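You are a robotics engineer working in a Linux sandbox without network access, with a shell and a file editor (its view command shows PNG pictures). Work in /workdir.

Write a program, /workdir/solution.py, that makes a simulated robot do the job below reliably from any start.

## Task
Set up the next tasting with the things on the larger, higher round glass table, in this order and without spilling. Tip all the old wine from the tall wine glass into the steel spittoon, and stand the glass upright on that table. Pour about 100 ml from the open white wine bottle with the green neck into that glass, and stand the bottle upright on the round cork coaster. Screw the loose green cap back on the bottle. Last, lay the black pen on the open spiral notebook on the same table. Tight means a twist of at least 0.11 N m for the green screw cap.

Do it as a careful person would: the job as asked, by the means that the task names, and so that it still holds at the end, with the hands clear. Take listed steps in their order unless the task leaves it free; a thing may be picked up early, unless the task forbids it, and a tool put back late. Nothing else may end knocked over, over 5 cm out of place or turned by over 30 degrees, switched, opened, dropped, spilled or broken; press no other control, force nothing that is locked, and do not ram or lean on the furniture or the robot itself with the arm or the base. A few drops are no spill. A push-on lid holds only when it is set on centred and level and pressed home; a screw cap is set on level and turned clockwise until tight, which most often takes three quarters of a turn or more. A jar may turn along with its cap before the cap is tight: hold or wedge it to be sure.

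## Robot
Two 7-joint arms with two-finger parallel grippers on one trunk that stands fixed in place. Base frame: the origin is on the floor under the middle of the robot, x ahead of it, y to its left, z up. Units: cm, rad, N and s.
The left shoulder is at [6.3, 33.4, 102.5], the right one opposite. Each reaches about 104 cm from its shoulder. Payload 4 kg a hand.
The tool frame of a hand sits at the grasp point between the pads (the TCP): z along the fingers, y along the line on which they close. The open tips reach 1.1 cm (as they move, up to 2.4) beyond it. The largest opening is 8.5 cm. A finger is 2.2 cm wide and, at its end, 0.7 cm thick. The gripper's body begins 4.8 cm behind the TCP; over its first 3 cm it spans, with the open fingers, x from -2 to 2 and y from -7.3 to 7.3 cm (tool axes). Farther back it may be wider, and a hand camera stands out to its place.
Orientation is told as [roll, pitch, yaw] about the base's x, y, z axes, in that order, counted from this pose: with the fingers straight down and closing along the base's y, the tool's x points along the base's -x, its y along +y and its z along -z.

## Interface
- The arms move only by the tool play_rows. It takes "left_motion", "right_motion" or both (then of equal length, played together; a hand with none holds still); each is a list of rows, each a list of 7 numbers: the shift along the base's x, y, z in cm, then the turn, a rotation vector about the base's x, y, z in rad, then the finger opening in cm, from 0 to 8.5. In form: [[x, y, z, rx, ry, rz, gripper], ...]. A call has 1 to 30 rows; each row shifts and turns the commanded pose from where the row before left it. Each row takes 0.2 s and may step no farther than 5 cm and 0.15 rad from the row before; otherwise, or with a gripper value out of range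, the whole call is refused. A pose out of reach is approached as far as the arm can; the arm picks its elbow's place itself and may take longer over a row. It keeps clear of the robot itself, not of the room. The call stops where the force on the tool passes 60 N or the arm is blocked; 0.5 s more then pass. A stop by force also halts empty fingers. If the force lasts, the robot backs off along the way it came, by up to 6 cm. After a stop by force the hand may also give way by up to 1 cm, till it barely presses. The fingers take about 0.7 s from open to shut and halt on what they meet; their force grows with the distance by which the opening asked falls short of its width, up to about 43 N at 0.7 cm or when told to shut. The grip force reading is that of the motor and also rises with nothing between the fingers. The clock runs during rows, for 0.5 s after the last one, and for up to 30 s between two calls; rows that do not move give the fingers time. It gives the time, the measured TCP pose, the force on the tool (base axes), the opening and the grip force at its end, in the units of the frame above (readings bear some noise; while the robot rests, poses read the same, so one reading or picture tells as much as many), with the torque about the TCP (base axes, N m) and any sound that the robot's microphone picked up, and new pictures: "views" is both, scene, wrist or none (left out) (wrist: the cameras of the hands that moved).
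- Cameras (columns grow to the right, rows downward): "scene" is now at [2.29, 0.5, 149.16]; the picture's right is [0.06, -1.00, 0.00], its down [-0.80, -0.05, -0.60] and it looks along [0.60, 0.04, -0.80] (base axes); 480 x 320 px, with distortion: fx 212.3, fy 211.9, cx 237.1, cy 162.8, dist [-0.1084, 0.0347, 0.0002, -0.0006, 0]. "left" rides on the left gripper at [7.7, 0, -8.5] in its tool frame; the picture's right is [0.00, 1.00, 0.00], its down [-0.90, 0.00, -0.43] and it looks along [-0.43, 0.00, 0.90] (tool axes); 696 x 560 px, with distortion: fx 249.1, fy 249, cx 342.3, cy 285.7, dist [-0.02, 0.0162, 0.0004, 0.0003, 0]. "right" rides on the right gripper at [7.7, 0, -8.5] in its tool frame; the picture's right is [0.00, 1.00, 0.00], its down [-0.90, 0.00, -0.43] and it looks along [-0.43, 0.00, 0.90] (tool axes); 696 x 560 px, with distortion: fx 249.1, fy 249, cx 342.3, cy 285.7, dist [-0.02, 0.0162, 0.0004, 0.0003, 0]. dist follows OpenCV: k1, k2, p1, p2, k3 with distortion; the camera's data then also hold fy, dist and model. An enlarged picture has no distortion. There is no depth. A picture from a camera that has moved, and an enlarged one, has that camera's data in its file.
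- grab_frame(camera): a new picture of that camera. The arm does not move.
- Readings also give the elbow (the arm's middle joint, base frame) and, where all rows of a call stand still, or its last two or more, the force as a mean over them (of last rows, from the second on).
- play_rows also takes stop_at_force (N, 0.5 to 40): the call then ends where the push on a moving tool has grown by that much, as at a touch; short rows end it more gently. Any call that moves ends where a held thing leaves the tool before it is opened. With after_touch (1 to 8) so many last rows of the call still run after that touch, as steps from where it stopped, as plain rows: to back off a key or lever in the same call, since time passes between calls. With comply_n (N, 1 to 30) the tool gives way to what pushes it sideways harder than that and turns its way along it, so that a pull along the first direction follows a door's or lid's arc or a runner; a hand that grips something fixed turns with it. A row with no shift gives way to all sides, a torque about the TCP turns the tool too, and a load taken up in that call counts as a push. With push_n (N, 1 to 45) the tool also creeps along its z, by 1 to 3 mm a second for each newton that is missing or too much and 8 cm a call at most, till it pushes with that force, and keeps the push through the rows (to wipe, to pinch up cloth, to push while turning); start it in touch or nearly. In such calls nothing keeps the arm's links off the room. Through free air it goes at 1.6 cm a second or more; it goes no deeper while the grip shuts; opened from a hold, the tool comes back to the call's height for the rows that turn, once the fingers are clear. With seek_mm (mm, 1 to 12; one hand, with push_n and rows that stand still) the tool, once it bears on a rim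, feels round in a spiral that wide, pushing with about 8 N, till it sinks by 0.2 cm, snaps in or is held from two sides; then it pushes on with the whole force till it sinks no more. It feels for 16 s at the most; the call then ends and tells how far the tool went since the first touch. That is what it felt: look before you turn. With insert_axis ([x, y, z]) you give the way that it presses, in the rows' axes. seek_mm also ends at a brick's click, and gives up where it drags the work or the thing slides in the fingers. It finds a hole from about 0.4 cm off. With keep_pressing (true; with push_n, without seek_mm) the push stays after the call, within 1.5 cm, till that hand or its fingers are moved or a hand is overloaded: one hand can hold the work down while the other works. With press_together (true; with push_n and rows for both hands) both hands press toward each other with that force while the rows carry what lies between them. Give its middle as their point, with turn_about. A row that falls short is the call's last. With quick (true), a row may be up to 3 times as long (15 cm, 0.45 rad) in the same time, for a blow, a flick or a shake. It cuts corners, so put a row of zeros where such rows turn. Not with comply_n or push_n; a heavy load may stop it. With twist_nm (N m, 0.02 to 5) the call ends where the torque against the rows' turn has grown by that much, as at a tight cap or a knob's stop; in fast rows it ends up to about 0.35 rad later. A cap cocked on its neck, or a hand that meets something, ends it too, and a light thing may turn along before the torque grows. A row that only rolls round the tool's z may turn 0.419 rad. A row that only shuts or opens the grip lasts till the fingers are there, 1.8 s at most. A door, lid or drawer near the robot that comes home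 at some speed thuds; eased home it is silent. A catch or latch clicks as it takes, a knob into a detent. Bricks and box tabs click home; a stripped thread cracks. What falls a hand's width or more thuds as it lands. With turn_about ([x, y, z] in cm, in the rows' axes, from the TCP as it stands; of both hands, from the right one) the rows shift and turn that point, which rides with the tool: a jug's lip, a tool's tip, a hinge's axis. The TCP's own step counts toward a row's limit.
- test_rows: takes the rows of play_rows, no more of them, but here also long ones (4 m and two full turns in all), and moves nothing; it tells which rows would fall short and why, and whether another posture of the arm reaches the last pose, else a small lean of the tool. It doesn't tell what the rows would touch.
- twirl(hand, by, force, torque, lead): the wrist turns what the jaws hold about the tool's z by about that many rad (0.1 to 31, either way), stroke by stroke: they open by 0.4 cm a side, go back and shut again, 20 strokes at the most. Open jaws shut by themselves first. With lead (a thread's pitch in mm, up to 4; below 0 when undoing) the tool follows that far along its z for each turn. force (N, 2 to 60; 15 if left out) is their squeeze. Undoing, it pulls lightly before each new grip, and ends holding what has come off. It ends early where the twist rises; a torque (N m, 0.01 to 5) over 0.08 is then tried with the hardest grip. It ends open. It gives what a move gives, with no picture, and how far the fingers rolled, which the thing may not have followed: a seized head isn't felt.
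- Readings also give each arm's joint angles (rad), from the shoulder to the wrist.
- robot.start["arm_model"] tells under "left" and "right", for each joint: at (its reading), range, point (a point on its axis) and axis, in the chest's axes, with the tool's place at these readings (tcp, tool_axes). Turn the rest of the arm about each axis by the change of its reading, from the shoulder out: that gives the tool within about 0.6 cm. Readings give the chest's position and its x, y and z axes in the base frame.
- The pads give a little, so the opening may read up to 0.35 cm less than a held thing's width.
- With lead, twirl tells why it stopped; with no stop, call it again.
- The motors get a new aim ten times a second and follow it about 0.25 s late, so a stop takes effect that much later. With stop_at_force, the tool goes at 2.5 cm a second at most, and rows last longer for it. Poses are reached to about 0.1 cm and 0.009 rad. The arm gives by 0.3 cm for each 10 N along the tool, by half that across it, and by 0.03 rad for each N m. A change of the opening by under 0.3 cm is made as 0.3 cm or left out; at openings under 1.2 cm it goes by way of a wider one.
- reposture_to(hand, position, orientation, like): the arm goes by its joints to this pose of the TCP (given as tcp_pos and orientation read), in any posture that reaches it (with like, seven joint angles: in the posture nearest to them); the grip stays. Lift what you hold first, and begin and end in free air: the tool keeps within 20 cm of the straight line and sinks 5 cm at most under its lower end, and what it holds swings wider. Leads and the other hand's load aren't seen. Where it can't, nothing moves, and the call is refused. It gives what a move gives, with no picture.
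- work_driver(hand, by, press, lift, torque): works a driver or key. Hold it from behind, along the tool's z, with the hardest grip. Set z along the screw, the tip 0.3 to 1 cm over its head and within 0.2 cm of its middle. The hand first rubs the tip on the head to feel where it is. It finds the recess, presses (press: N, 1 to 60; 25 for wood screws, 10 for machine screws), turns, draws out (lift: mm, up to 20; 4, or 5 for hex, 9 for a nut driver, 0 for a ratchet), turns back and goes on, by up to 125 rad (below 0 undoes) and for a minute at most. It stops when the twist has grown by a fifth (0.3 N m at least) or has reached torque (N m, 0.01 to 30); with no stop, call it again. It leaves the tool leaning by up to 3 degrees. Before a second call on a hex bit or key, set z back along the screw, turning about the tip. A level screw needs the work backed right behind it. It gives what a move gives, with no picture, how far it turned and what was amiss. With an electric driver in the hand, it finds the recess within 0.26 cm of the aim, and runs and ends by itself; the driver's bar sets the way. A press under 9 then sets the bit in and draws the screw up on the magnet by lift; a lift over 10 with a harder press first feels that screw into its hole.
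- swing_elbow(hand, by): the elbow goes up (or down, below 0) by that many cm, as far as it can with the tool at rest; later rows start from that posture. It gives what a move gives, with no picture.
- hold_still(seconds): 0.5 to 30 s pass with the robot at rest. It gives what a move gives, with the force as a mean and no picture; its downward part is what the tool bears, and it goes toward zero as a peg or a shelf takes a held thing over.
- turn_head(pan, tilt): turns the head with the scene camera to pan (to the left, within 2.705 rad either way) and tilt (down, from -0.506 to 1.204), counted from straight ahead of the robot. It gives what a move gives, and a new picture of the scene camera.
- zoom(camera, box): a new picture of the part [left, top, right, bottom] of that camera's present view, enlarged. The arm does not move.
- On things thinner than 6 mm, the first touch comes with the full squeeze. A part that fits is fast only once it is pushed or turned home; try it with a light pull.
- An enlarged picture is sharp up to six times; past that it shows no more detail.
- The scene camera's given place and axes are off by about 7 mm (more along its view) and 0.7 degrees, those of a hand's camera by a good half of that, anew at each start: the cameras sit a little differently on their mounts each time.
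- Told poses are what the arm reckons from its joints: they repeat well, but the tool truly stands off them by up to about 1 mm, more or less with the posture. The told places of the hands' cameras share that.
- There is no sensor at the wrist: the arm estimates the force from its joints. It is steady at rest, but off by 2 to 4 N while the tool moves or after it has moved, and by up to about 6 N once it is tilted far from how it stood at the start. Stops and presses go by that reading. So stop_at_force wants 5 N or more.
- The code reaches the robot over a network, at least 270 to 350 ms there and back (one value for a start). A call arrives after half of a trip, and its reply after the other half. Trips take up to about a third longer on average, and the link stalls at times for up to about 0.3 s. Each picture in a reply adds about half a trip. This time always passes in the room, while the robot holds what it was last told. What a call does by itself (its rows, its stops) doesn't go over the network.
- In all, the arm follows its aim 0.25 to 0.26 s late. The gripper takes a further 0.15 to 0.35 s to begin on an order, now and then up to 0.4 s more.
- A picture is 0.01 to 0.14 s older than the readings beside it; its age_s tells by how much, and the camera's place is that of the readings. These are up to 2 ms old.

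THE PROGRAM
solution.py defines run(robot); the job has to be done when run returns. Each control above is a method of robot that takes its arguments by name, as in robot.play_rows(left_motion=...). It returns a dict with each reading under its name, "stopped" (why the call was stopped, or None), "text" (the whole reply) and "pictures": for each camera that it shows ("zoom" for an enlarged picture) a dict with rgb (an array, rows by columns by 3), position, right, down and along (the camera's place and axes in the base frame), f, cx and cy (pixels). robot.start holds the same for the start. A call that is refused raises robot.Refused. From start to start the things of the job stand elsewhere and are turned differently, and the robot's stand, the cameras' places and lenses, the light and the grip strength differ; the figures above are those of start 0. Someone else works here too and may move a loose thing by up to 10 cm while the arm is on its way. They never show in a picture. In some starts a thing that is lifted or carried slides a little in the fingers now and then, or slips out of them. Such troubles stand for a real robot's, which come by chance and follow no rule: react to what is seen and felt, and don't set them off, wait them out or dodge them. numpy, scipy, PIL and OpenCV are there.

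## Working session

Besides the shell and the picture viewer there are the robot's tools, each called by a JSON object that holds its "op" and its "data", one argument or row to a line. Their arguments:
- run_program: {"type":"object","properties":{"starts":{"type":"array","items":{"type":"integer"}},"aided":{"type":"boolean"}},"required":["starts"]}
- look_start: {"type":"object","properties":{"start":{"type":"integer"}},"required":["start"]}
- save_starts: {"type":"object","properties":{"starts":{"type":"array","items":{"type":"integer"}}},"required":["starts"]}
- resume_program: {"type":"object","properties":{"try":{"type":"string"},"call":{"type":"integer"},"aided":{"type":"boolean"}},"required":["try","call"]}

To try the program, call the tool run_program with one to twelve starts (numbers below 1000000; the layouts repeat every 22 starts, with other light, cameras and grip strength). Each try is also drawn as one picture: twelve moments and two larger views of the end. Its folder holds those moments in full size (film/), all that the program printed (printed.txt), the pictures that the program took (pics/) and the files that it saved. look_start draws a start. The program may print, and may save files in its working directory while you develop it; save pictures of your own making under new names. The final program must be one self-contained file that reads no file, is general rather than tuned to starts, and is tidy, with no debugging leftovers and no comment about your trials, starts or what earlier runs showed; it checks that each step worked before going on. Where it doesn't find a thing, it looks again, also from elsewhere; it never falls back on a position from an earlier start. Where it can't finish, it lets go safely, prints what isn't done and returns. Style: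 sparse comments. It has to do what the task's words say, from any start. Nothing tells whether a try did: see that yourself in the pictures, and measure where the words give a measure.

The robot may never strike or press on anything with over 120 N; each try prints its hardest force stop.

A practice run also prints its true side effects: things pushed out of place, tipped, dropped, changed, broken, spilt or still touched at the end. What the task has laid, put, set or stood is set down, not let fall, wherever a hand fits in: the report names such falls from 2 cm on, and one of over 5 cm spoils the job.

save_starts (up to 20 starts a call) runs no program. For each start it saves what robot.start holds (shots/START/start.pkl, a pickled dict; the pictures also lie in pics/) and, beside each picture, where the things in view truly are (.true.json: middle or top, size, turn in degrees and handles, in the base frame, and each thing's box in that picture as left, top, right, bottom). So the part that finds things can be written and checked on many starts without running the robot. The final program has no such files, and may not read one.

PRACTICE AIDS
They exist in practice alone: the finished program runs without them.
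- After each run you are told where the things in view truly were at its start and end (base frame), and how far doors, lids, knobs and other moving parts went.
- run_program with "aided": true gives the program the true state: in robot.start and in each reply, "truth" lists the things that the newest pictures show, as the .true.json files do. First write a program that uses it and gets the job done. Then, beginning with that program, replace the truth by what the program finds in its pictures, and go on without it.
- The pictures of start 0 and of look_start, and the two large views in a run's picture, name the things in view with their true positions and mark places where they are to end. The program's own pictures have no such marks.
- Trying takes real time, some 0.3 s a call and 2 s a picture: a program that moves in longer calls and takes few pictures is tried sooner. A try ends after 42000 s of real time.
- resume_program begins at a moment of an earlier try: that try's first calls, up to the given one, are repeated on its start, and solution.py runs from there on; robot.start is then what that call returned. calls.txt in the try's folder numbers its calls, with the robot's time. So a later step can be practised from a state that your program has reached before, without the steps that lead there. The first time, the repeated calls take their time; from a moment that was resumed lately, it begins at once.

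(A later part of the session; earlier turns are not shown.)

View /workdir/dev/v/a.png

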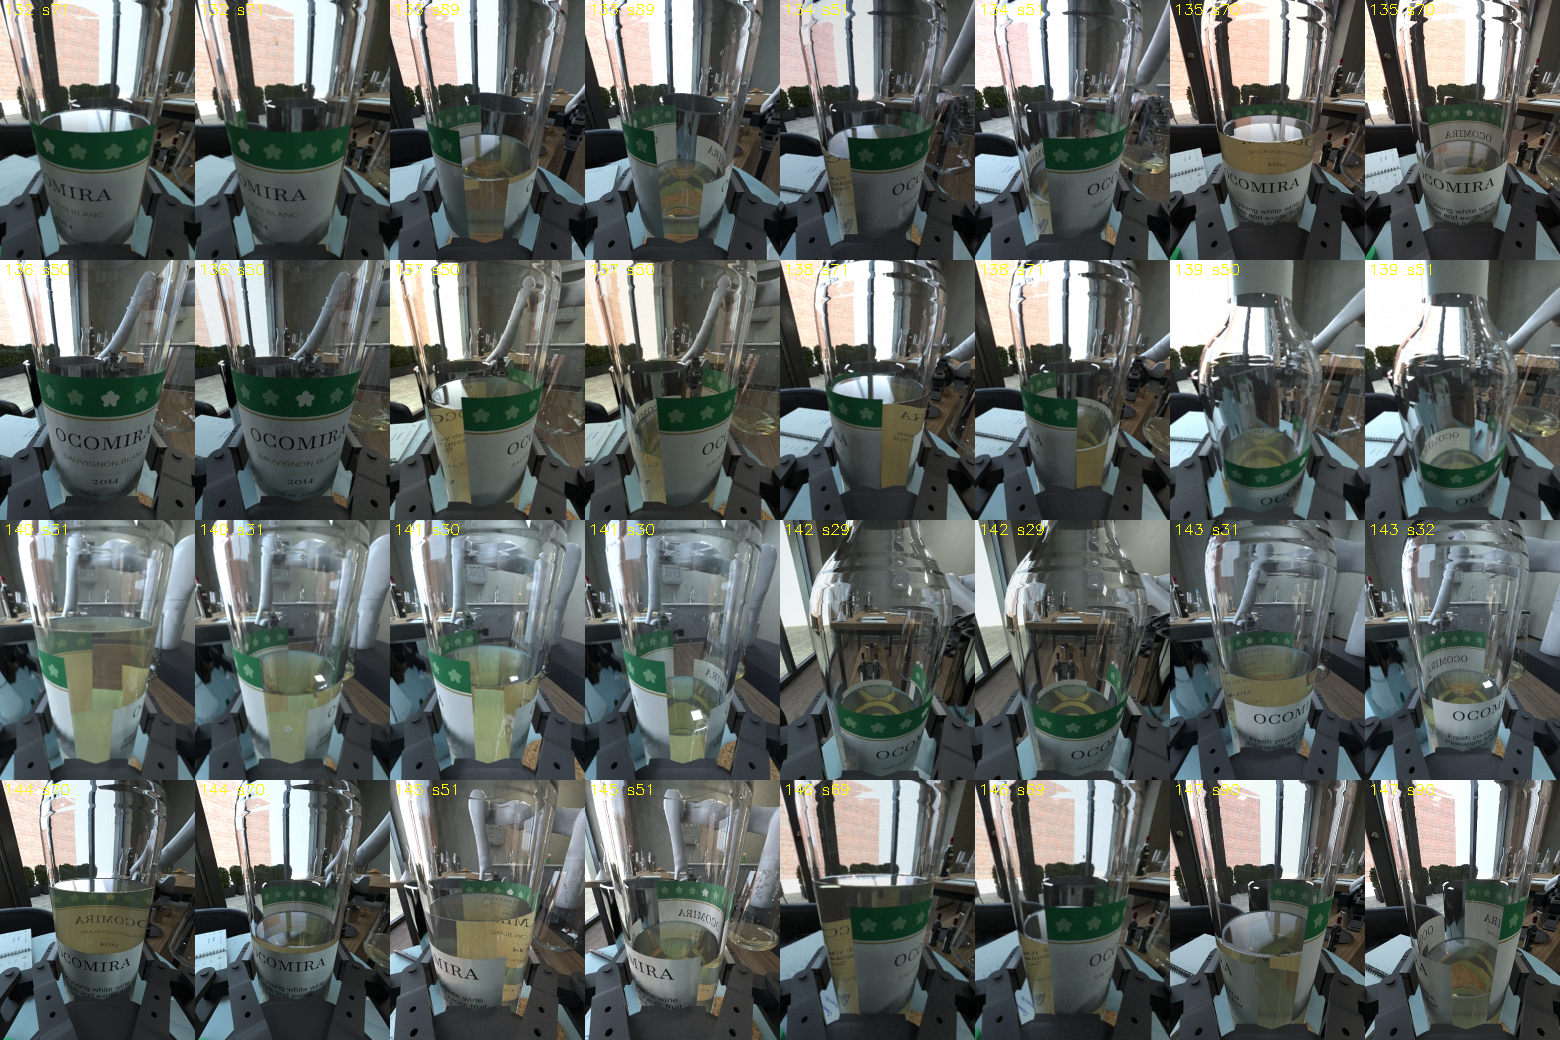

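```bash
cd /workdir; wc -l dev/src/*.py solution.py; cmp solution.py dev/solution_028.py && echo same; cat dev/src/60_job.py
```

```text
   312 dev/src/10_head.py
   367 dev/src/20_arm.py
   137 dev/src/30_view.py
   230 dev/src/35_fit.py
   230 dev/src/40_scene.py
   167 dev/src/50_steps.py
   309 dev/src/60_job.py
   266 dev/src/70_finish.py
  2031 solution.py
  4049 total
same
# ---------------------------------------------------------------- the job

def tipped(lip, towards, degrees, height, radius, yaw):
    """The place of a vessel, turned by yaw and tipped towards a bearing, whose rim has its lowest point at lip."""
    tilt = turn(heading(towards + 90), degrees)
    return pose(lip - tilt @ (radius * heading(towards) + height * UP), tilt @ turn(UP, yaw))


def tipping_legs(grip, places, gap, load, skip):
    """From upright through the places; the first swing is about the hand."""
    keys = [place @ inv(grip) for place in places]
    upright = Rotation.align_vectors([UP], [places[0][:3, 2]])[0].as_matrix()
    return [Leg([pose(keys[0][:3, 3], upright @ keys[0][:3, :3]), *keys], gap, load, skip)]


def bottle_over(glass, towards, tilt, yaw):
    over = 1.3 + 3.3 * max(0, np.tan(np.radians(90 - tilt)))
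    return tipped(glass + .4 * heading(towards) + (GLASS_H + over) * UP, towards, tilt, BOTTLE_H, MOUTH_R, yaw)


def likeness(a, b):
    """How alike the patterns in two brightness maps are, from -1 to 1."""
    a, b = np.diff(a, axis=1), np.diff(b, axis=1)
    both = np.isfinite(a + b)
    return np.corrcoef(a[both], b[both])[0, 1] if both.sum() > 300 else np.nan


def wall_colours(view, foot, side):
    """Log colours along the glass's wall, level by level, on its near (0) or far (180) side."""
    facing = heading(bearing(view.position - foot) + side + np.arange(-58, 59, 2))
    return np.log(view.sample(foot + LEVELS[:, None, None] * UP + RADII[:, None, None] * facing)[0] + 25)


def still_wine(view, foot):
    """How much wine is at rest in the glass, by the bright line where it meets the near wall; 0 if there is none."""
    light = wall_colours(view, foot, 0)[..., :2].mean(-1)
    line = np.minimum(light[5:-5] - light[:-10], light[5:-5] - light[10:]).clip(-.1, .1).mean(1) * (LEVELS[5:-5] > 10.5)
    return float(VOLUMES[5 + line.argmax()]) if line.max() > .02 else 0.


def faint_wine(view, foot, guess):
    """The same where no such line shows: between a guess and the nearby level at which the walls' colour changes."""
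    walls = [wall_colours(view, foot, side) for side in (0, 180)]
    change = sum(norm(wall[4:] - wall[:-4], axis=-1).clip(0, .15).mean(1) for wall in walls)
    return (guess + float(VOLUMES[2 + np.argmax(change - (abs(VOLUMES[2:-2] - guess) > 15))])) / 2


class Gauge:
    """Reads the wine in the glass while it runs, from a resting camera, by how far up the bowl's looks have changed."""

    def __init__(self, view, foot, volume):
        across = np.arange(-5, 5, .08)
        self.distance, self.eye = apart(view.position, foot), view.position[2] - foot[2]
        self.points = foot + LEVELS[:, None, None] * UP + across[:, None] * heading(bearing(foot - view.position) + 90)
        self.bowl = (abs(across) < .85 * RADII[:, None]) & (VOLUMES >= volume)[:, None]
        self.beside = abs(across) > RADII[:, None] + .4
        self.volume, self.before = volume, self.patch(view)

    def patch(self, view):
        return np.log(view.sample(self.points, .05)[0] + 25)

    def read(self, view):
        change = self.patch(view) - self.before
        change = norm(change - np.median(change[self.beside], 0), axis=-1)
        top = np.cumsum((np.clip(change / .08 - 1.2, -1, 1) * self.bowl).sum(1)).argmax()
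        far_edge = self.eye - (self.eye - LEVELS[top] + .04) * (1 + RADII[top] / self.distance)
        return max(self.volume, float(np.interp(far_edge, LEVELS, VOLUMES)))


class Tasting(Handler):
    """The steps of the job. Each may be begun again after a Trouble."""

    def __init__(self, robot):
        super().__init__(robot)
        self.tippings, self.poured, self.turned, self.pen_laid = 0, 0., 0., False
        # The spittoon's home goes along with it when somebody else moves it from where it was left.
        self.spittoon_home, self.spittoon_left = np.zeros((2, 3))

    def spittoon_middle(self):
        return carry(self.scene.places['spittoon'], SPITTOON_H / 2 * UP)

    def spittoon_spots(self, cost):
        return self.free_spots(SPITTOON_FOOT_R, SPITTOON_R + .2, cost, ['spittoon'])

    def move_spittoon(self, cost):
        """Lifts the spittoon by its rim and stands it on the free spot that costs least."""
        arm, scene = self.right, self.scene
        if not arm.held:
            self.locate('spittoon')
            place, (gap, width), options = scene.places['spittoon'], GRASPS['spittoon'], []
            if self.spittoon_left is not None:
                self.spittoon_home = self.spittoon_home + self.spittoon_middle() - self.spittoon_left
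                self.spittoon_left = self.spittoon_middle()
            for (price, spot), side, way in product(self.spittoon_spots(cost)[::3], range(0, 360, 15), (-90, 90)):
                grasp = place @ pose(SPITTOON_R * heading(side) + (SPITTOON_H - 1) * UP, hanging_hand(side + way))
                down = shifted(grasp, spot - place[:3, 3])
                legs = [Leg([grasp @ pose((0, 0, -BACK_OFF)), grasp], gap, None, ('spittoon',)),
                        Leg([grasp, shifted(grasp, 2.5 * UP)], width, None, ('spittoon',)),
                        Leg([down, shifted(down, (BACK_OFF + 2) * UP)], gap, None, ('spittoon',))]
                options.append(Option(legs, price))
            self.take(arm, 'spittoon', options, HANGING)
        self.spittoon_left = None
        self.stand(arm, self.spittoon_spots(cost), turns=[0, -10, 10], hover=2.5)
        scene.inspect('spittoon', [arm.name, 'scene'])
        self.spittoon_left = self.spittoon_middle()

    def from_home(self, spots):
        return norm((spots - self.spittoon_home)[..., :2], axis=-1)

    def straying(self, spots):
        return 3 * self.from_home(spots) + 40 * np.maximum(0, self.from_home(spots) - 3.5) ** 2

    def clear_coaster(self):
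        def in_the_way():
            return apart(self.scene.spot('coaster'), self.scene.spot('spittoon')) < BOTTLE_R + SPITTOON_R + .3

        def cost(spots):
            return self.straying(spots) + 8 * np.maximum(0, 12 - norm(spots - self.scene.spot('coaster'), axis=-1))
        if self.right.held == 'spittoon' or in_the_way():
            self.move_spittoon(cost)
            if in_the_way():
                raise Trouble('the spittoon still stands on the coaster')

    def return_spittoon(self):
        if self.spittoon_left is None or self.from_home(self.spittoon_left) > 4.4:
            self.move_spittoon(self.straying)
            if self.from_home(self.spittoon_left) > 4.8:
                raise Trouble('the spittoon is not back in its place')

    def empty_glass(self):
        arm, scene = self.right, self.scene
        if not arm.held:
            self.locate('glass')
            self.planner.ready(self.left, LEVEL)
            self.take_from_side(arm, 'glass', GLASS_GRASP, (0, 9))
        self.locate('spittoon')
        mouth, load, options = carry(scene.places['spittoon'], SPITTOON_H * UP), arm.load, []
        for towards, skew in product(range(0, 360, 15), (-90, -65, -40, 40, 65, 90)):
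            yaw = towards + skew - bearing(inv(arm.grip)[:3, 2])
            places = [tipped(mouth - 1.2 * heading(towards) + (2 + max(0, 4.7 * np.tan(np.radians(98 - tilt)))) * UP,
                             towards, tilt, GLASS_H, RIM_R, yaw) for tilt in (65, 80, 96, 112, 130)]
            options.append(Option(tipping_legs(arm.grip, places, arm.width, load, ()), (90 - abs(skew)) / 8))
        keys, grip = self.arrive(arm, options, 'the spittoon', LEVEL).legs[0].keys, arm.grip
        scene.in_hand(arm, [arm.name, 'scene'], 1)
        if arm.grip is not grip:
            raise Trouble('the glass has slid in the fingers')
        scene.inspect('spittoon', CAMERAS)
        keys = [shifted(key, carry(scene.places['spittoon'], SPITTOON_H * UP) - mouth) for key in keys]
        try:
            arm.move(*keys[:2], swing=.08)
            arm.play(trace(keys[1:], 1, .035)[1:])
            arm.wait(2.5)
        finally:
            arm.play(trace([arm.aim, *[key for key in keys if key[2, 0] >= arm.aim[2, 0] - .01][::-1]], 2, .1)[1:])
        self.check_grip(arm)
        self.tippings += 1

    def pouring_options(self, glass, grip, skip):
        load, options = place_balls(grip, shape_balls('bottle')), []
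        for towards, skew in product(range(-180, 1, 12), (30, 50, 70, 90, 105)):
            yaw = towards + skew - bearing(inv(grip)[:3, 2])
            places = [bottle_over(glass, towards, tilt, yaw) for tilt in (55, FIRST_TILT, 82, LAST_TILT)]
            legs = tipping_legs(grip, places, GRASPS['bottle'][1], load, skip)
            spare = BOTTLE_REACH - self.left.linkage.lever(legs[0].keys[-1])
            if spare > 0:
                options.append(Option(legs, abs(90 - skew) / 8 + 2 * max(0, 10 - spare), (towards, yaw)))
        return options

    def glass_spots(self):
        """Free spots where the bottle can get at the glass, each with a cost; best on the near right side."""
        scene = self.scene
        radii, bearings = np.array(list(product((15, 17, 19, 21.5), range(148, 300, 6)))).T
        spots = scene.spot('table') + radii[:, None] * heading(bearings)
        low, tall = self.room_at(spots, FOOT_R, 4.3)
        costs = np.maximum(0, 4 - low) ** 2 + np.maximum(0, 7 - tall) ** 2 + 3 * np.maximum(0, abs(bearings - 232) - 42)
        costs += np.maximum(0, 17 - norm(spots - scene.spot('coaster'), axis=1)) ** 2 / 2
        grip, found = inv(pose(BOTTLE_GRASP * UP, level_hand(0))), []
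        for i in np.argsort(costs):
            if low[i] > .8 and tall[i] > 1.5 and all(apart(spots[i], other) > 2.9 for _, other in found):
                pours = self.planner.rank(self.left, self.pouring_options(spots[i], grip, ('arm', 'bottle')), 2, LEVEL)
                found.append((costs[i] + (pours[-1].cost if len(pours) == 2 else np.inf), spots[i]))
            if sum(cost < np.inf for cost, _ in found) == 4:
                break
        return [(cost, spot) for cost, spot in found if cost < np.inf]

    def stand_glass(self):
        if self.right.held:
            self.scene.watch()
            self.scene.in_hand(self.right, ['right', 'scene'], 1)
            self.stand(self.right, self.glass_spots())
        else:
            self.locate('glass')
        views = [view for view in self.scene.inspect('glass', CAMERAS) if view.camera == 'right']
        if any(still_wine(view, self.scene.spot('glass')) for view in views) and self.tippings < 2:
            self.empty_glass()
            self.stand_glass()

    def take_bottle(self):
        if self.left.held and inv(self.left.grip)[2, 3] > BOTTLE_GRASP + 4.5:
            self.put_down(self.left)
        if not self.left.held:
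            self.locate('bottle')
            self.take_from_side(self.left, 'bottle', BOTTLE_GRASP, (0,))

    def watch_glass(self, towards):
        """Brings the right hand's camera beside the glass, so high that the pouring arm stays out of its background."""
        arm, scene, options = self.right, self.scene, []
        glass, camera = scene.spot('glass'), self.cameras.on_tool('right')[:3, 3]
        others = scene.cylinders(['glass']) + (0, 0, 3, 0, 0)
        for side, roll, pitch, distance in product(range(-170, -19, 10), (-90, 90), (0, 12), (22, 26)):
            axes = level_hand(side + 180) @ turn((0, -1, 0), pitch) @ turn(UP, roll)
            eye = glass + distance * heading(side) + 15 * UP
            if not hidden(eye, glass[None] + 12 * UP, np.zeros((0, 4)), others)[0]:
                cost = max(0, 45 - abs(side - towards)) + max(0, abs(side - towards) - 90) + pitch / 6 + distance / 2
                options.append(Option([Leg([pose(eye - axes @ camera, axes)], arm.gap)], cost))
        self.planner.begin(arm, options, 'a view of the glass', LEVEL)

    def side_view(self, drift):
        bowl = around(self.scene.spot('glass'), 5, TABLE_Z + 8, TABLE_Z + GLASS_H + 6)
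        view = self.scene.look(['right'], bowl, 'bottle')[0]
        view.drift = drift
        return view

    def pour(self):
        arm, scene = self.left, self.scene
        if self.poured > MEASURE - SHORTFALL:
            return
        self.take_bottle()
        self.locate('glass')
        best = self.planner.rank(arm, self.pouring_options(scene.spot('glass'), arm.grip, ('arm',)), 1)
        if not best:
            raise Trouble('there is no clear way to pour')
        self.watch_glass(best[0].tag[0])
        option = self.arrive(arm, self.pouring_options(scene.spot('glass'), arm.grip, ()), 'the glass')
        (upright, first), (towards, yaw) = option.legs[0].keys[:2], option.tag

        def tilted(degrees):
            return arm.holding(bottle_over(scene.spot('glass'), towards, degrees, yaw))
        try:
            arm.move(trace([upright, first])[-4], swing=.08)
            self.check_grip(arm)
            drift = scene.inspect('glass', ['right', 'scene'])[0].drift
            if not scene.in_hand(arm, ['right', 'scene']):
                raise Trouble('the bottle cannot be seen in the hand')
            arm.play(trace([arm.aim, *[tilted(t) for t in (55, 64, FIRST_TILT)]], 1.2, .04)[1:])
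            self.dose(arm, tilted, drift)
        finally:
            tilt = np.degrees(np.arccos((arm.aim @ arm.grip)[2, 2]))
            arm.play(trace([arm.aim, *[tilted(t) for t in (FIRST_TILT, 64, 55) if t < tilt], upright], 2, .09)[1:])

    def rested_wine(self, gauge, drift):
        """Waits for the wine in the glass to come to rest, and returns how much it is."""
        glass = self.scene.spot('glass')
        for _ in range(3):
            self.left.wait(1)
            view = self.side_view(drift)
            guess, volume = gauge.read(view), still_wine(view, glass)
            if volume or guess < 70:
                break
        return min(volume, guess + 20) or faint_wine(view, glass, guess)

    def dose(self, arm, tilted, drift):
        """Tips the bottle little by little until the glass holds the measure."""
        glass, tilt, flow, stepped, rested = self.scene.spot('glass'), FIRST_TILT, 0., False, self.poured
        gauge = Gauge(self.side_view(drift), glass, self.poured)
        while tilt < LAST_TILT:
            # The flow answers late, so toward the end each step is given two looks.
            stepped = flow < 7 if self.poured < 55 else flow < 4 and not stepped
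            if stepped:
                tilt += 1.3 if self.poured == gauge.volume else .7
            then = self.link.now()
            arm.play([tilted(tilt)])
            view = self.side_view(drift)
            volume = gauge.read(view)
            if volume < gauge.volume + 1.5:
                gauge = Gauge(view, glass, gauge.volume)
                self.poured, flow = gauge.volume, 0.
                continue
            self.poured, flow = volume, max(.1, (volume - self.poured) / (self.link.now() - then))
            seconds = (MEASURE - volume) / flow - POUR_LAG
            if seconds < 1.5 or volume > MEASURE - 14:
                arm.play([tilted(tilt)] * np.clip(round(seconds / .2), 0, 8) + [tilted(tilt - 3), tilted(tilt - 6)])
                self.poured = self.rested_wine(gauge, drift)
                if self.poured > MEASURE - SHORTFALL:
                    return
                flow, rested = min(flow, self.poured - rested), self.poured
                arm.play([tilted(tilt - 3)])
        raise GiveUp('the bottle is empty')

    def stand_bottle(self):
        arm, scene, surface = self.left, self.scene, TABLE_Z + COASTER_H
        self.take_bottle()
        self.locate('coaster')
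        coaster = scene.spot('coaster')
        spots = [(0, coaster)] + [(60 * r * r, coaster + r * heading(a)) for r in (.5, 1) for a in range(0, 360, 60)]
        self.bring(arm, spots, surface, ('coaster',))
        if scene.confirm('coaster', scene.close_up('coaster', ['right', 'scene'])) is False:
            scene.lost.add('coaster')
            raise Trouble('the coaster is not where it was')
        if apart(scene.spot('coaster'), coaster) > .3:
            arm.move(shifted(arm.aim, scene.spot('coaster') - coaster))
        self.lower(arm, surface)
        self.let_go(arm, surface)
        scene.inspect('bottle', CAMERAS)
        if not self.bottle_on_coaster():
            raise Trouble('the bottle does not stand on the coaster')

    def bottle_on_coaster(self):
        return apart(self.scene.spot('bottle'), self.scene.spot('coaster')) < COASTER_R - BOTTLE_R + .3
```

```bash
cd /workdir; cat dev/src/10_head.py dev/src/50_steps.py
```

```text
"""Sets up a wine tasting: empty the glass, pour 100 ml, cap the bottle, lay down the pen.

Lengths are in cm, poses are 4 x 4 matrices in the base frame.
"""
from collections import namedtuple
from itertools import product

import cv2
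import numpy as np
from numpy.linalg import inv, norm
from scipy.spatial.transform import Rotation

HANDS = ('left', 'right')
CAMERAS = ('scene', *HANDS)
UP = np.array([0., 0., 1.])
TOOL_ZERO = np.diag([-1., 1., -1.])
OPEN, GIVE = 8.5, .03

TABLE_Z, TABLE_R = 66.0, 27.35
COASTER_R, COASTER_H = 5.0, 0.6
CAP_R, CAP_H = 1.58, 1.8
GLASS_H, FOOT_R, RIM_R = 22.9, 4.15, 2.8
BOTTLE_H, BOTTLE_R, NECK_R, MOUTH_R = 31.4, 3.65, 1.5, 1.35
SLEEVE = (26.5, 30.1)
SPITTOON_H, SPITTOON_R, SPITTOON_FOOT_R = 20.8, 6.15, 5.4
PEN_LENGTH, PEN_R = 14.0, 0.55
BOOK_SIZE, PAGE_H, COVER_H = (31.0, 21.0), 0.8, 0.4

# Upright things as stacked cylinders: radius, bottom, top.
SHAPES = {
    'glass': [(FOOT_R, 0, .5), (.7, .5, 9.5), (2.4, 9.5, 10.7), (4.3, 10.7, 15), (3.9, 15, 19), (3.4, 19, GLASS_H)],
    'bottle': [(BOTTLE_R, 0, 22.5), (3.1, 22.5, 24), (2.2, 24, 25.3), (1.6, 25.3, BOTTLE_H + .3)],
    'spittoon': [(r, 3.5 * i, 3.5 * (i + 1)) for i, r in enumerate((5.75, 6, 6.15, 6.25, 6.35, 6.35))],
    'cap': [(CAP_R, 0, CAP_H)],
    'coaster': [(COASTER_R, 0, COASTER_H)],
}
# Inside of the wine glass: height, radius.
BOWL = np.array([(9.6, 0), (9.75, .7), (10.5, 1.9), (11.3, 3.2), (11.9, 3.85), (12.6, 4.15), (13.2, 4.17),
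                 (14, 4.1), (GLASS_H, 2.7)])
LEVELS = np.arange(BOWL[0, 0], 15, .02)
RADII = np.interp(LEVELS, *BOWL.T)
VOLUMES = np.cumsum(np.pi * RADII ** 2 * .02)
# Cylinders to keep out of (x, y, radius, bottom, top): the robot's stand, and the furniture round the table.
STAND = [(0, 0, 8, 0, 160), (-983.5, 0, 1000, 0, 74.5)]
FURNITURE = [(-6, 52, 5.5, 0, 87), (7, 53, 5, 0, 73), (1038, 0, 1000, 0, 115), (0, -1075, 1000, 0, 95)]
# How far a camera's given place (cm) and axes (rad) may be off, and how sharply a thing's edges are defined.
MOUNT_ERROR = {name: (.6 if name in HANDS else 1) * np.array([.4, .4, .7, .009, .009, .009]) for name in CAMERAS}
EDGE_ERROR = {'table': .08, 'spittoon': .12, 'glass': .07, 'notebook': .2, 'fingers': .015}
# How far a single view may be off beyond that, as the arms stand off their readings differently in each posture.
DRIFT = {name: np.array([.05, .05, .05, .004, .004, .002]) * (1 if name in HANDS else .6) for name in CAMERAS}
# How far a fit may shift (cm) and turn (rad) the things that do not just slide about.
FREEDOM = {'spittoon': (3, 3, .5, .1, .1, 0), 'pen': (3, 3, 0, 0, 0, .3), 'notebook': (3, 3, 0, 0, 0, .3)}
# The same in the fingers (tool frame), then first guesses: slides along the thing, and pivots (degrees) in the jaws.
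PLAY = {'bottle': ((1.5, .2, .5, 0, .1, .02), (0, -2.5, -5), (0, -12, 12)),
        'glass': ((1, .15, .4, 0, .08, .02), (0, -1.5, 2.5), (0, -12, 12)),
        'cap': ((.5, .5, .2, 0, 0, 0), (0,), (0,))}
# The share of a thing's outline that must show as edges for it to count as seen.
SUPPORT = {'spittoon': .45, 'bottle': .5, 'coaster': .5, 'notebook': .5, 'glass': .33, 'cap': .45, 'pen': .3}
# Places to look from, beside the table's middle: ahead, outward, up, and the camera's side.
VANTAGES = [(-9, 21, 45, 50), (3, 14, 43, 10), (-20, 16, 43, 110)]
# The opening with which the fingers come to a thing, and the one that they read when they hold it.
GRASPS = {'glass': (4.5, .6), 'bottle': (OPEN, 7.15), 'cap': (5.2, 3.15), 'pen': (2.6, 1.05), 'spittoon': (3., .7)}
GLASS_GRASP, BOTTLE_GRASP, CAP_GRASP = 6.3, 12., 2.7
HOVER, BACK_OFF = 3.5, 9.
# How far out from the shoulder an arm holds the bottle without sagging.
BOTTLE_REACH = 76.
# Pouring: ml wanted and by how much less will do, the bottle's range of tilt, and how long the wine runs on (s).
MEASURE, SHORTFALL = 100., 9.
FIRST_TILT, LAST_TILT, POUR_LAG = 72., 97., 1.
TABLE_COLOUR = np.array([135., 168., 180.])


class Trouble(Exception):
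    """A step went wrong in a way that another attempt may mend."""


class GiveUp(Exception):
    """The job cannot be finished."""


# ---------------------------------------------------------------- geometry

def unit(v):
    v = np.asarray(v, float)
    return v / norm(v, axis=-1, keepdims=True)


def heading(degrees):
    a = np.radians(degrees)
    return np.stack([np.cos(a), np.sin(a), 0 * a], -1)


def bearing(v):
    return float(np.degrees(np.arctan2(v[1], v[0])))


def at(xy, z):
    return np.array([xy[0], xy[1], z], float)


def apart(a, b):
    return float(np.hypot(a[0] - b[0], a[1] - b[1]))


def spun(vector):
    return Rotation.from_rotvec(vector).as_matrix()


def turn(axis, degrees):
    return spun(unit(axis) * np.radians(degrees))


def pose(position, axes=np.eye(3)):
    m = np.eye(4)
    m[:3, :3], m[:3, 3] = axes, position
    return m


def shifted(m, by):
    return pose(m[:3, 3] + by, m[:3, :3])


def rolled(m, degrees):
    return m @ pose((0, 0, 0), turn(UP, degrees))


def carry(m, points):
    return np.asarray(points) @ m[:3, :3].T + m[:3, 3]


def axes_along(z, x):
    z = unit(z)
    x = unit(x - z * (x @ z))
    return np.column_stack([x, np.cross(z, x), z])


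def level_hand(yaw):
    """Fingers level and pointing along yaw, camera on top."""
    return axes_along(heading(yaw), UP)


def hanging_hand(yaw):
    """Fingers down, camera on the side of yaw."""
    return axes_along(-UP, heading(yaw))


def euler(axes):
    m = axes @ TOOL_ZERO
    yaw = np.arctan2(m[1, 0], m[0, 0])
    m = turn(UP, -np.degrees(yaw)) @ m
    return [float(np.arctan2(-m[1, 2], m[1, 1])), float(np.arctan2(-m[2, 0], m[0, 0])), float(yaw)]


def difference(a, b):
    return b[:3, 3] - a[:3, 3], Rotation.from_matrix(b[:3, :3] @ a[:3, :3].T).as_rotvec()


def trace(keys, step=2.0, swing=0.12):
    """Evenly spaced poses along straight legs between the key poses."""
    out = [keys[0][None]]
    for a, b in zip(keys, keys[1:]):
        shift, spin = difference(a, b)
        n = int(np.ceil(max(norm(shift) / step, norm(spin) / swing, 1)))
        t = np.arange(1, n + 1)[:, None] / n
        leg = np.tile(a, (n, 1, 1))
        leg[:, :3, 3] += t * shift
        leg[:, :3, :3] = spun(t * spin) @ a[:3, :3]
        out.append(leg)
    return np.concatenate(out)


def eased(steps):
    """Shares of a way that is so many full steps long, with shorter steps at both ends."""
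    n = max(1, int(np.ceil(steps)) + (2 if steps > 1 else 0))
    speed = np.minimum(3, np.minimum(np.arange(1, n + 1), np.arange(n, 0, -1)))
    return np.cumsum(speed) / speed.sum()


def fingertip(gap):
    return 2.42 - 1.32 * (gap / OPEN) ** 2.7


def hand_balls(gap):
    """Gripper, cameras and wrist as balls (x, y, z, radius) in the tool frame."""
    tip, y, bend = fingertip(gap), gap / 2, .67 - .8 * gap / OPEN
    pivot = np.array([y + 2.7, tip - 5.1])
    knuckle = np.array([3.06 + 3.18 * np.cos(bend), -8.3 + 3.18 * np.sin(bend)])
    balls = [(0, 0, -10, 3.9), (0, 0, -13.5, 4.1), (0, 0, -17, 4.3), (0, 0, -21, 4.3), (0, 0, -25, 4.5),
             (0, 0, -30, 5.4), (8.2, 0, -9.6, 2.9), (5, 0, -11, 1.6), (6.3, 0, -16.3, 2.1)]
    for s in (-1, 1):
        balls += [(x, s * (y + .35), tip - z, .5) for x in (-.65, .65) for z in (.5, 1.6)]
        balls += [(0, s * (y + .9), tip - 3.1, 1.15), (0, s * 1.6, -7.6, 2.3), (6.3, s * 2.9, -16.3, 2)]
        balls += [(x, s * (y + .8), tip - 5, 1.1) for x in (-.9, .9)]
        balls += [(0, s * p[0], p[1], 1.35) for p in (pivot, (pivot + knuckle) / 2, knuckle)]
    return np.array(balls, float)


def shape_balls(name):
    """A thing as balls in its own frame, whose origin is the middle of its foot."""
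    def ring(r, z, size, n):
        return [(*(r * heading(a))[:2], z, size) for a in np.arange(n) * 360 / n]
    if name == 'glass':
        balls = ring(FOOT_R - .3, .3, .4, 14) + ring(RIM_R - .3, GLASS_H - .4, .45, 12) + ring(2.8, 12.7, 1.55, 10)
        balls += [(0, 0, 14.5, 4.1), (0, 0, 17, 3.7), (0, 0, 19.5, 3.3), (0, 0, 10.5, 1.3)]
    elif name == 'bottle':
        balls = ring(2.7, .9, 1, 8) + [(0, 0, z, 3.7) for z in np.arange(3.6, 22, 2.2)]
        balls += [(0, 0, 24, 2.1)] + [(0, 0, z, 1.55) for z in (26, 27.3, 28.6, 29.9)] + ring(.9, 31, .5, 6)
    elif name == 'spittoon':
        balls = ring(4.5, 1, 1.1, 12) + ring(5.4, 19.9, 1.1, 14) + [(0, 0, z, 5.8 + z / 26) for z in (6, 9, 12, 14.5)]
    elif name == 'pen':
        balls = [(x, 0, PEN_R, .7) for x in np.linspace(-6.5, 6.5, 10)]
    else:
        balls = [(0, 0, CAP_H / 2, CAP_R)]
    return np.array(balls, float)


def place_balls(poses, balls):
    centres = np.einsum('...ij,bj->...bi', poses[..., :3, :3], balls[:, :3]) + poses[..., None, :3, 3]
    return np.concatenate([centres, np.broadcast_to(balls[:, 3:], centres.shape[:-1] + (1,))], -1)


def lowest(m, balls):
    placed = place_balls(m, balls)
    return float((placed[:, 2] - placed[:, 3]).min())


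def to_cylinders(balls, cylinders):
    """Least gap between the balls on the last axis but one and upright cylinders."""
    if not len(cylinders):
        return np.full(balls.shape[:-2], 99.)
    x, y, z, size = (balls[..., i, None].astype(np.float32) for i in range(4))
    cx, cy, r, bottom, top = np.asarray(cylinders, np.float32).T
    out, over = np.sqrt((x - cx) ** 2 + (y - cy) ** 2) - r, np.maximum(bottom - z, z - top)
    outside = np.sqrt(np.maximum(out, 0) ** 2 + np.maximum(over, 0) ** 2)
    return (outside + np.minimum(np.maximum(out, over), 0) - size).min((-1, -2))


def to_balls(balls, others):
    a, b = balls[..., :3], others[:, :3]
    squares = (a * a).sum(-1)[..., None] + (b * b).sum(-1) - 2 * a @ b.T
    return (np.sqrt(np.maximum(squares, 0)) - balls[..., 3:] - others[:, 3]).min((-1, -2))


class Linkage:
    """An arm's kinematics, for many postures at once."""

    def __init__(self, model, chest):
        self.zero = np.array(model['at'])
        self.low, self.high = np.array(model['range']).T
        self.points, self.axes = carry(chest, model['point']), unit(model['axis']) @ chest[:3, :3].T
        self.tool = chest @ pose(model['tcp'], Rotation.from_matrix(np.transpose(model['tool_axes'])).as_matrix())
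        self.cross = np.array([np.cross(np.eye(3), a) for a in self.axes])

    def forward(self, q):
        """Tool poses, and a point on each joint's axis with that axis."""
        d = (q - self.zero)[..., None, None]
        turns = np.eye(3) + np.sin(d) * self.cross + (1 - np.cos(d)) * (self.cross @ self.cross)
        rot, shift = np.tile(np.eye(3), (len(q), 1, 1)), np.zeros((len(q), 3))
        points, axes = np.empty((len(q), 7, 3)), np.empty((len(q), 7, 3))
        for i in range(7):
            points[:, i], axes[:, i] = rot @ self.points[i] + shift, rot @ self.axes[i]
            rot = rot @ turns[:, i]
            shift = points[:, i] - rot @ self.points[i]
        tool = np.tile(np.eye(4), (len(q), 1, 1))
        tool[:, :3, :3], tool[:, :3, 3] = rot @ self.tool[:3, :3], rot @ self.tool[:3, 3] + shift
        return tool, points, axes

    def approach(self, q, goals):
        """One least-motion step toward the goals, as the arm takes it; also the error before it, in m and rad."""
        tool, points, axes = self.forward(q)
        jac = np.concatenate([np.cross(axes, tool[:, None, :3, 3] - points) / 100, axes], 2)
        spin = Rotation.from_matrix(goals[:, :3, :3] @ tool[:, :3, :3].transpose(0, 2, 1)).as_rotvec()
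        error = np.concatenate([(goals[:, :3, 3] - tool[:, :3, 3]) / 100, spin], 1)
        free = np.ones_like(q)
        for _ in range(2):
            part = jac * free[..., None]
            dq = (part @ np.linalg.solve(part.transpose(0, 2, 1) @ part + 2e-5 * np.eye(6), error[..., None]))[..., 0]
            stuck = (q <= self.low) & (dq < 0) | (q >= self.high) & (dq > 0)
            if not stuck.any():
                break
            free[stuck] = 0
        dq *= np.minimum(1, .3 / np.abs(dq).max(1, keepdims=True).clip(1e-9))
        return np.clip(q + dq, self.low, self.high), norm(error, axis=1)

    def follow(self, q, paths):
        """Postures along each path, and the error left at each pose."""
        n = max(len(p) for p in paths)
        goals = np.array([p[np.minimum(np.arange(n), len(p) - 1)] for p in paths])
        q = np.tile(q, (len(paths), 1))
        postures, errors = np.empty((len(paths), n, 7)), np.empty((len(paths), n))
        for k in range(n):
            for _ in range(3):
                q, errors[:, k] = self.approach(q, goals[:, k])
            postures[:, k] = q
        return postures, errors

    def spare_reach(self, poses):
        """How much farther from the shoulder the wrist could be at each of the tool's poses."""
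        shoulder, elbow, wrist = self.points[1::2]
        wrists = poses[:, :3] @ np.linalg.solve(self.tool, np.append(wrist, 1))
        return norm(elbow - shoulder) + norm(wrist - elbow) - norm(wrists - shoulder, axis=1)

    def lever(self, poses):
        return norm(poses[..., :2, 3] - self.points[1, :2], axis=-1)

    def limb_balls(self, q):
        points = self.forward(q)[1]
        shoulder, elbow, wrist = points[:, 1], points[:, 3], points[:, 5]
        centres = [shoulder + t * (elbow - shoulder) for t in np.linspace(0, 1, 7)]
        centres += [elbow + t * (wrist - elbow) for t in np.linspace(.2, .8, 4)]
        centres = np.stack(centres, 1)
        return np.concatenate([centres, np.full(centres.shape[:2] + (1,), 5.4)], 2)
# ---------------------------------------------------------------- handling

class Handler:
    """Looking round, taking things and putting them down."""

    def __init__(self, robot):
        self.link = Link(robot)
        self.arms = {name: Arm(self.link, name) for name in HANDS}
        self.left, self.right = self.arms.values()
        self.cameras = Cameras(self.link, self.arms)
        self.scene = Scene(self.cameras)
        self.planner = Planner(self.arms, self.scene)

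    def holder(self, name):
        return next((arm for arm in self.arms.values() if arm.held == name), None)

    def go_above(self, vantage):
        """Takes the free hands to a vantage point over the table."""
        ahead, aside, height, yaw = VANTAGES[vantage]
        for arm in self.arms.values():
            goal = pose(self.scene.spot('table') + (ahead, aside * arm.side, height), hanging_hand(yaw * arm.side))
            posture = None if arm.held else arm.posture_for(goal, HANGING)
            if posture is not None and not (arm.rest is HANGING and self.planner.glide(arm, posture)):
                self.planner.park(arm, HANGING)
                self.planner.glide(arm, posture)

    def survey(self):
        """Finds the table and the things on it, and with them how the cameras really sit."""
        scene, landmarks = self.scene, ['spittoon', 'bottle', 'coaster']
        self.cameras.find_fingers()
        scene.find_table(list(self.cameras.wide.values()))
        views = scene.overview()
        for vantage in range(len(VANTAGES)):
            self.go_above(vantage)
            views += scene.overview()
            for name in landmarks:
                scene.places[name] = scene.candidates(name, views)[0]
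            scene.fit(['table', *landmarks], views, (2, 1.5, 1, .6, .4, .3), calibrate=True)
            missing = [name for name in SUPPORT if not scene.find(name, views)]
            scene.fit([name for name in ('table', *SHAPES) if name not in missing], views, (.35, .3), calibrate=True)
            if not set(missing) - {'pen'}:
                return
            views = views[-3:]
        raise Trouble(f'the {missing[0]} cannot be found')

    def locate(self, name):
        """Looks whether anything has been moved; if this thing is not seen, looks for it from other places."""
        self.scene.watch()
        views = []
        for vantage in range(len(VANTAGES)):
            if name in self.scene.lost:
                self.go_above(vantage)
                views += self.scene.overview()
                self.scene.find(name, views)
        if name in self.scene.lost:
            raise Trouble(f'the {name} cannot be found')

    def arrive(self, arm, options, what, rest=None):
        """Moves to the beginning of the best option, and makes sure that nothing has changed on the way."""
        option = self.planner.begin(arm, options, what, rest)
        self.check_grip(arm)
        moved = self.scene.watch()
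        if moved:
            raise Trouble(f'the {moved[0]} has been moved')
        return option

    def take(self, arm, name, options, rest):
        """Each option has a leg from a place to look from to the grasp, and one that lifts."""
        scene, (arm.gap, width) = self.scene, GRASPS[name]
        planned = scene.places[name]
        reach, lift = self.arrive(arm, options, f'the {name}', rest).legs[:2]
        scene.inspect(name, [arm.name, 'scene'])
        mend = scene.places[name] @ inv(planned)
        arm.move(*(mend @ key for key in reach.keys), step=1.5)
        arm.width = arm.fingers(0)
        if abs(arm.width - width) > min(.4, .75 * width):
            arm.fingers(GRASPS[name][0])
            arm.move(mend @ reach.keys[0], step=1.5)
            scene.lost.add(name)
            raise Trouble(f'the fingers missed the {name}')
        arm.held, arm.grip = name, inv(arm.pose) @ scene.places.pop(name)
        if name != 'spittoon':
            arm.grip[1, 3] -= carry(arm.grip, UP * inv(arm.grip)[2, 3])[1]
        arm.move(*(mend @ key for key in lift.keys[1:]), step=1.2)
        arm.burden = arm.weight
        self.check_grip(arm)

    def check_grip(self, arm):
        name = arm.held
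        if name and arm.opening < arm.width - min(.4, arm.width / 2):
            self.let_go(arm, TABLE_Z)
            self.scene.lost.add(name)
            raise Trouble(f'the {name} slipped out of the fingers')

    def lower(self, arm, surface):
        """Lowers the held thing until the surface bears it."""
        touched = np.inf
        for _ in range(5):
            near = max(0, (arm.aim @ arm.grip)[2, 3] - surface - .8)
            if not arm.feel([*np.arange(.4, near, .4), *(near + np.arange(.15, 2.2, .15))], 7):
                break
            above = (arm.pose @ arm.grip)[2, 3] - surface
            if above < .35 or touched - above < .3:
                return
            touched = above
        arm.move(shifted(arm.aim, 3 * UP), step=1)
        raise Trouble(f'the {arm.held} met nothing to stand on')

    def let_go(self, arm, surface):
        """Opens the fingers and draws them off."""
        name, place = arm.held, arm.pose @ arm.grip
        arm.fingers(GRASPS[name][0])
        arm.held = None
        self.scene.places[name] = pose(at(place[:2, 3], surface), turn(UP, bearing(place[:3, 0])))
        arm.move(arm.aim @ pose((0, 0, -BACK_OFF)), step=2.5)

    def take_from_side(self, arm, name, height, pitches):
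        place, (gap, width), options = self.scene.places[name], GRASPS[name], []
        nearest = min(self.scene.cylinders([name]), key=lambda c: apart(c, place[:2, 3]) - c[2])
        lift = HOVER * UP + .9 * unit(at(place[:2, 3] - nearest[:2], 0))
        for yaw, pitch in product(range(-120, 121, 8), pitches):
            grasp = pose(place[:3, 3] + height * UP, level_hand(yaw) @ turn((0, -1, 0), pitch))
            options.append(Option([Leg([grasp @ pose((0, 0, -BACK_OFF)), grasp], gap, None, (name,)),
                                   Leg([grasp, shifted(grasp, lift)], width, None, (name,))]))
        self.take(arm, name, options, LEVEL)

    def bring(self, arm, spots, surface, skip=(), turns=range(-176, 181, 8), hover=HOVER):
        """Carries the held thing to just above the best of the spots, each given with its cost."""
        name, load, options = arm.held, arm.load, []
        yaw = bearing((arm.aim @ arm.grip)[:3, 0])
        for (cost, spot), by in product(spots, turns):
            down = arm.holding(pose(at(spot, surface), turn(UP, yaw + by)))
            if down[0, 2] > -.6:
                legs = [Leg([shifted(down, hover * UP), down], arm.width, load, ('table', *skip)),
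                        Leg([down, down @ pose((0, 0, -BACK_OFF))], GRASPS[name][0], None, skip)]
                options.append(Option(legs, cost + abs(by) / 30))
        self.arrive(arm, options, f'a place for the {name}', arm.rest)

    def stand(self, arm, spots, **how):
        self.bring(arm, spots, TABLE_Z, **how)
        self.lower(arm, TABLE_Z)
        self.let_go(arm, TABLE_Z)

    def room_at(self, spots, foot, belly, skip=()):
        """The gaps that a thing with these radii would keep at the spots: to flat things, and to tall ones."""
        spots = np.pad(spots, ((0, 0), (0, 1)))[:, None]
        return (to_cylinders(spots + (0, 0, .5, foot), self.scene.flat_cylinders()[1:]),
                to_cylinders(spots + (0, 0, 14, belly), self.scene.cylinders(skip)))

    def free_spots(self, foot, belly, cost, skip=()):
        """The cheapest free spots on the table, each with its cost."""
        chart = Chart(self.scene.spot('table'), TABLE_R, TABLE_Z, .4)
        spots = chart.points[chart.radius < TABLE_R - foot - 1]
        low, tall = self.room_at(spots, foot, belly, skip)
        costs, found = cost(spots) + np.maximum(0, 3 - tall) ** 2, []
        for i in np.flatnonzero((low > .3) & (tall > .8))[np.argsort(costs[(low > .3) & (tall > .8)])]:
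            if all(apart(spots[i], other) > .5 + .3 * len(found) for _, other in found):
                found.append((costs[i], spots[i]))
            if len(found) == 10:
                break
        return found

    def put_down(self, arm, room=1.5):
        """Stands what a hand holds on the nearest free spot."""
        radius = PEN_LENGTH / 2 if arm.held == 'pen' else max(r for r, _, _ in SHAPES[arm.held])
        here = arm.aim[:3, 3]
        self.stand(arm, self.free_spots(radius + .5, radius + room, lambda spots: norm(spots - here, axis=1)))
```

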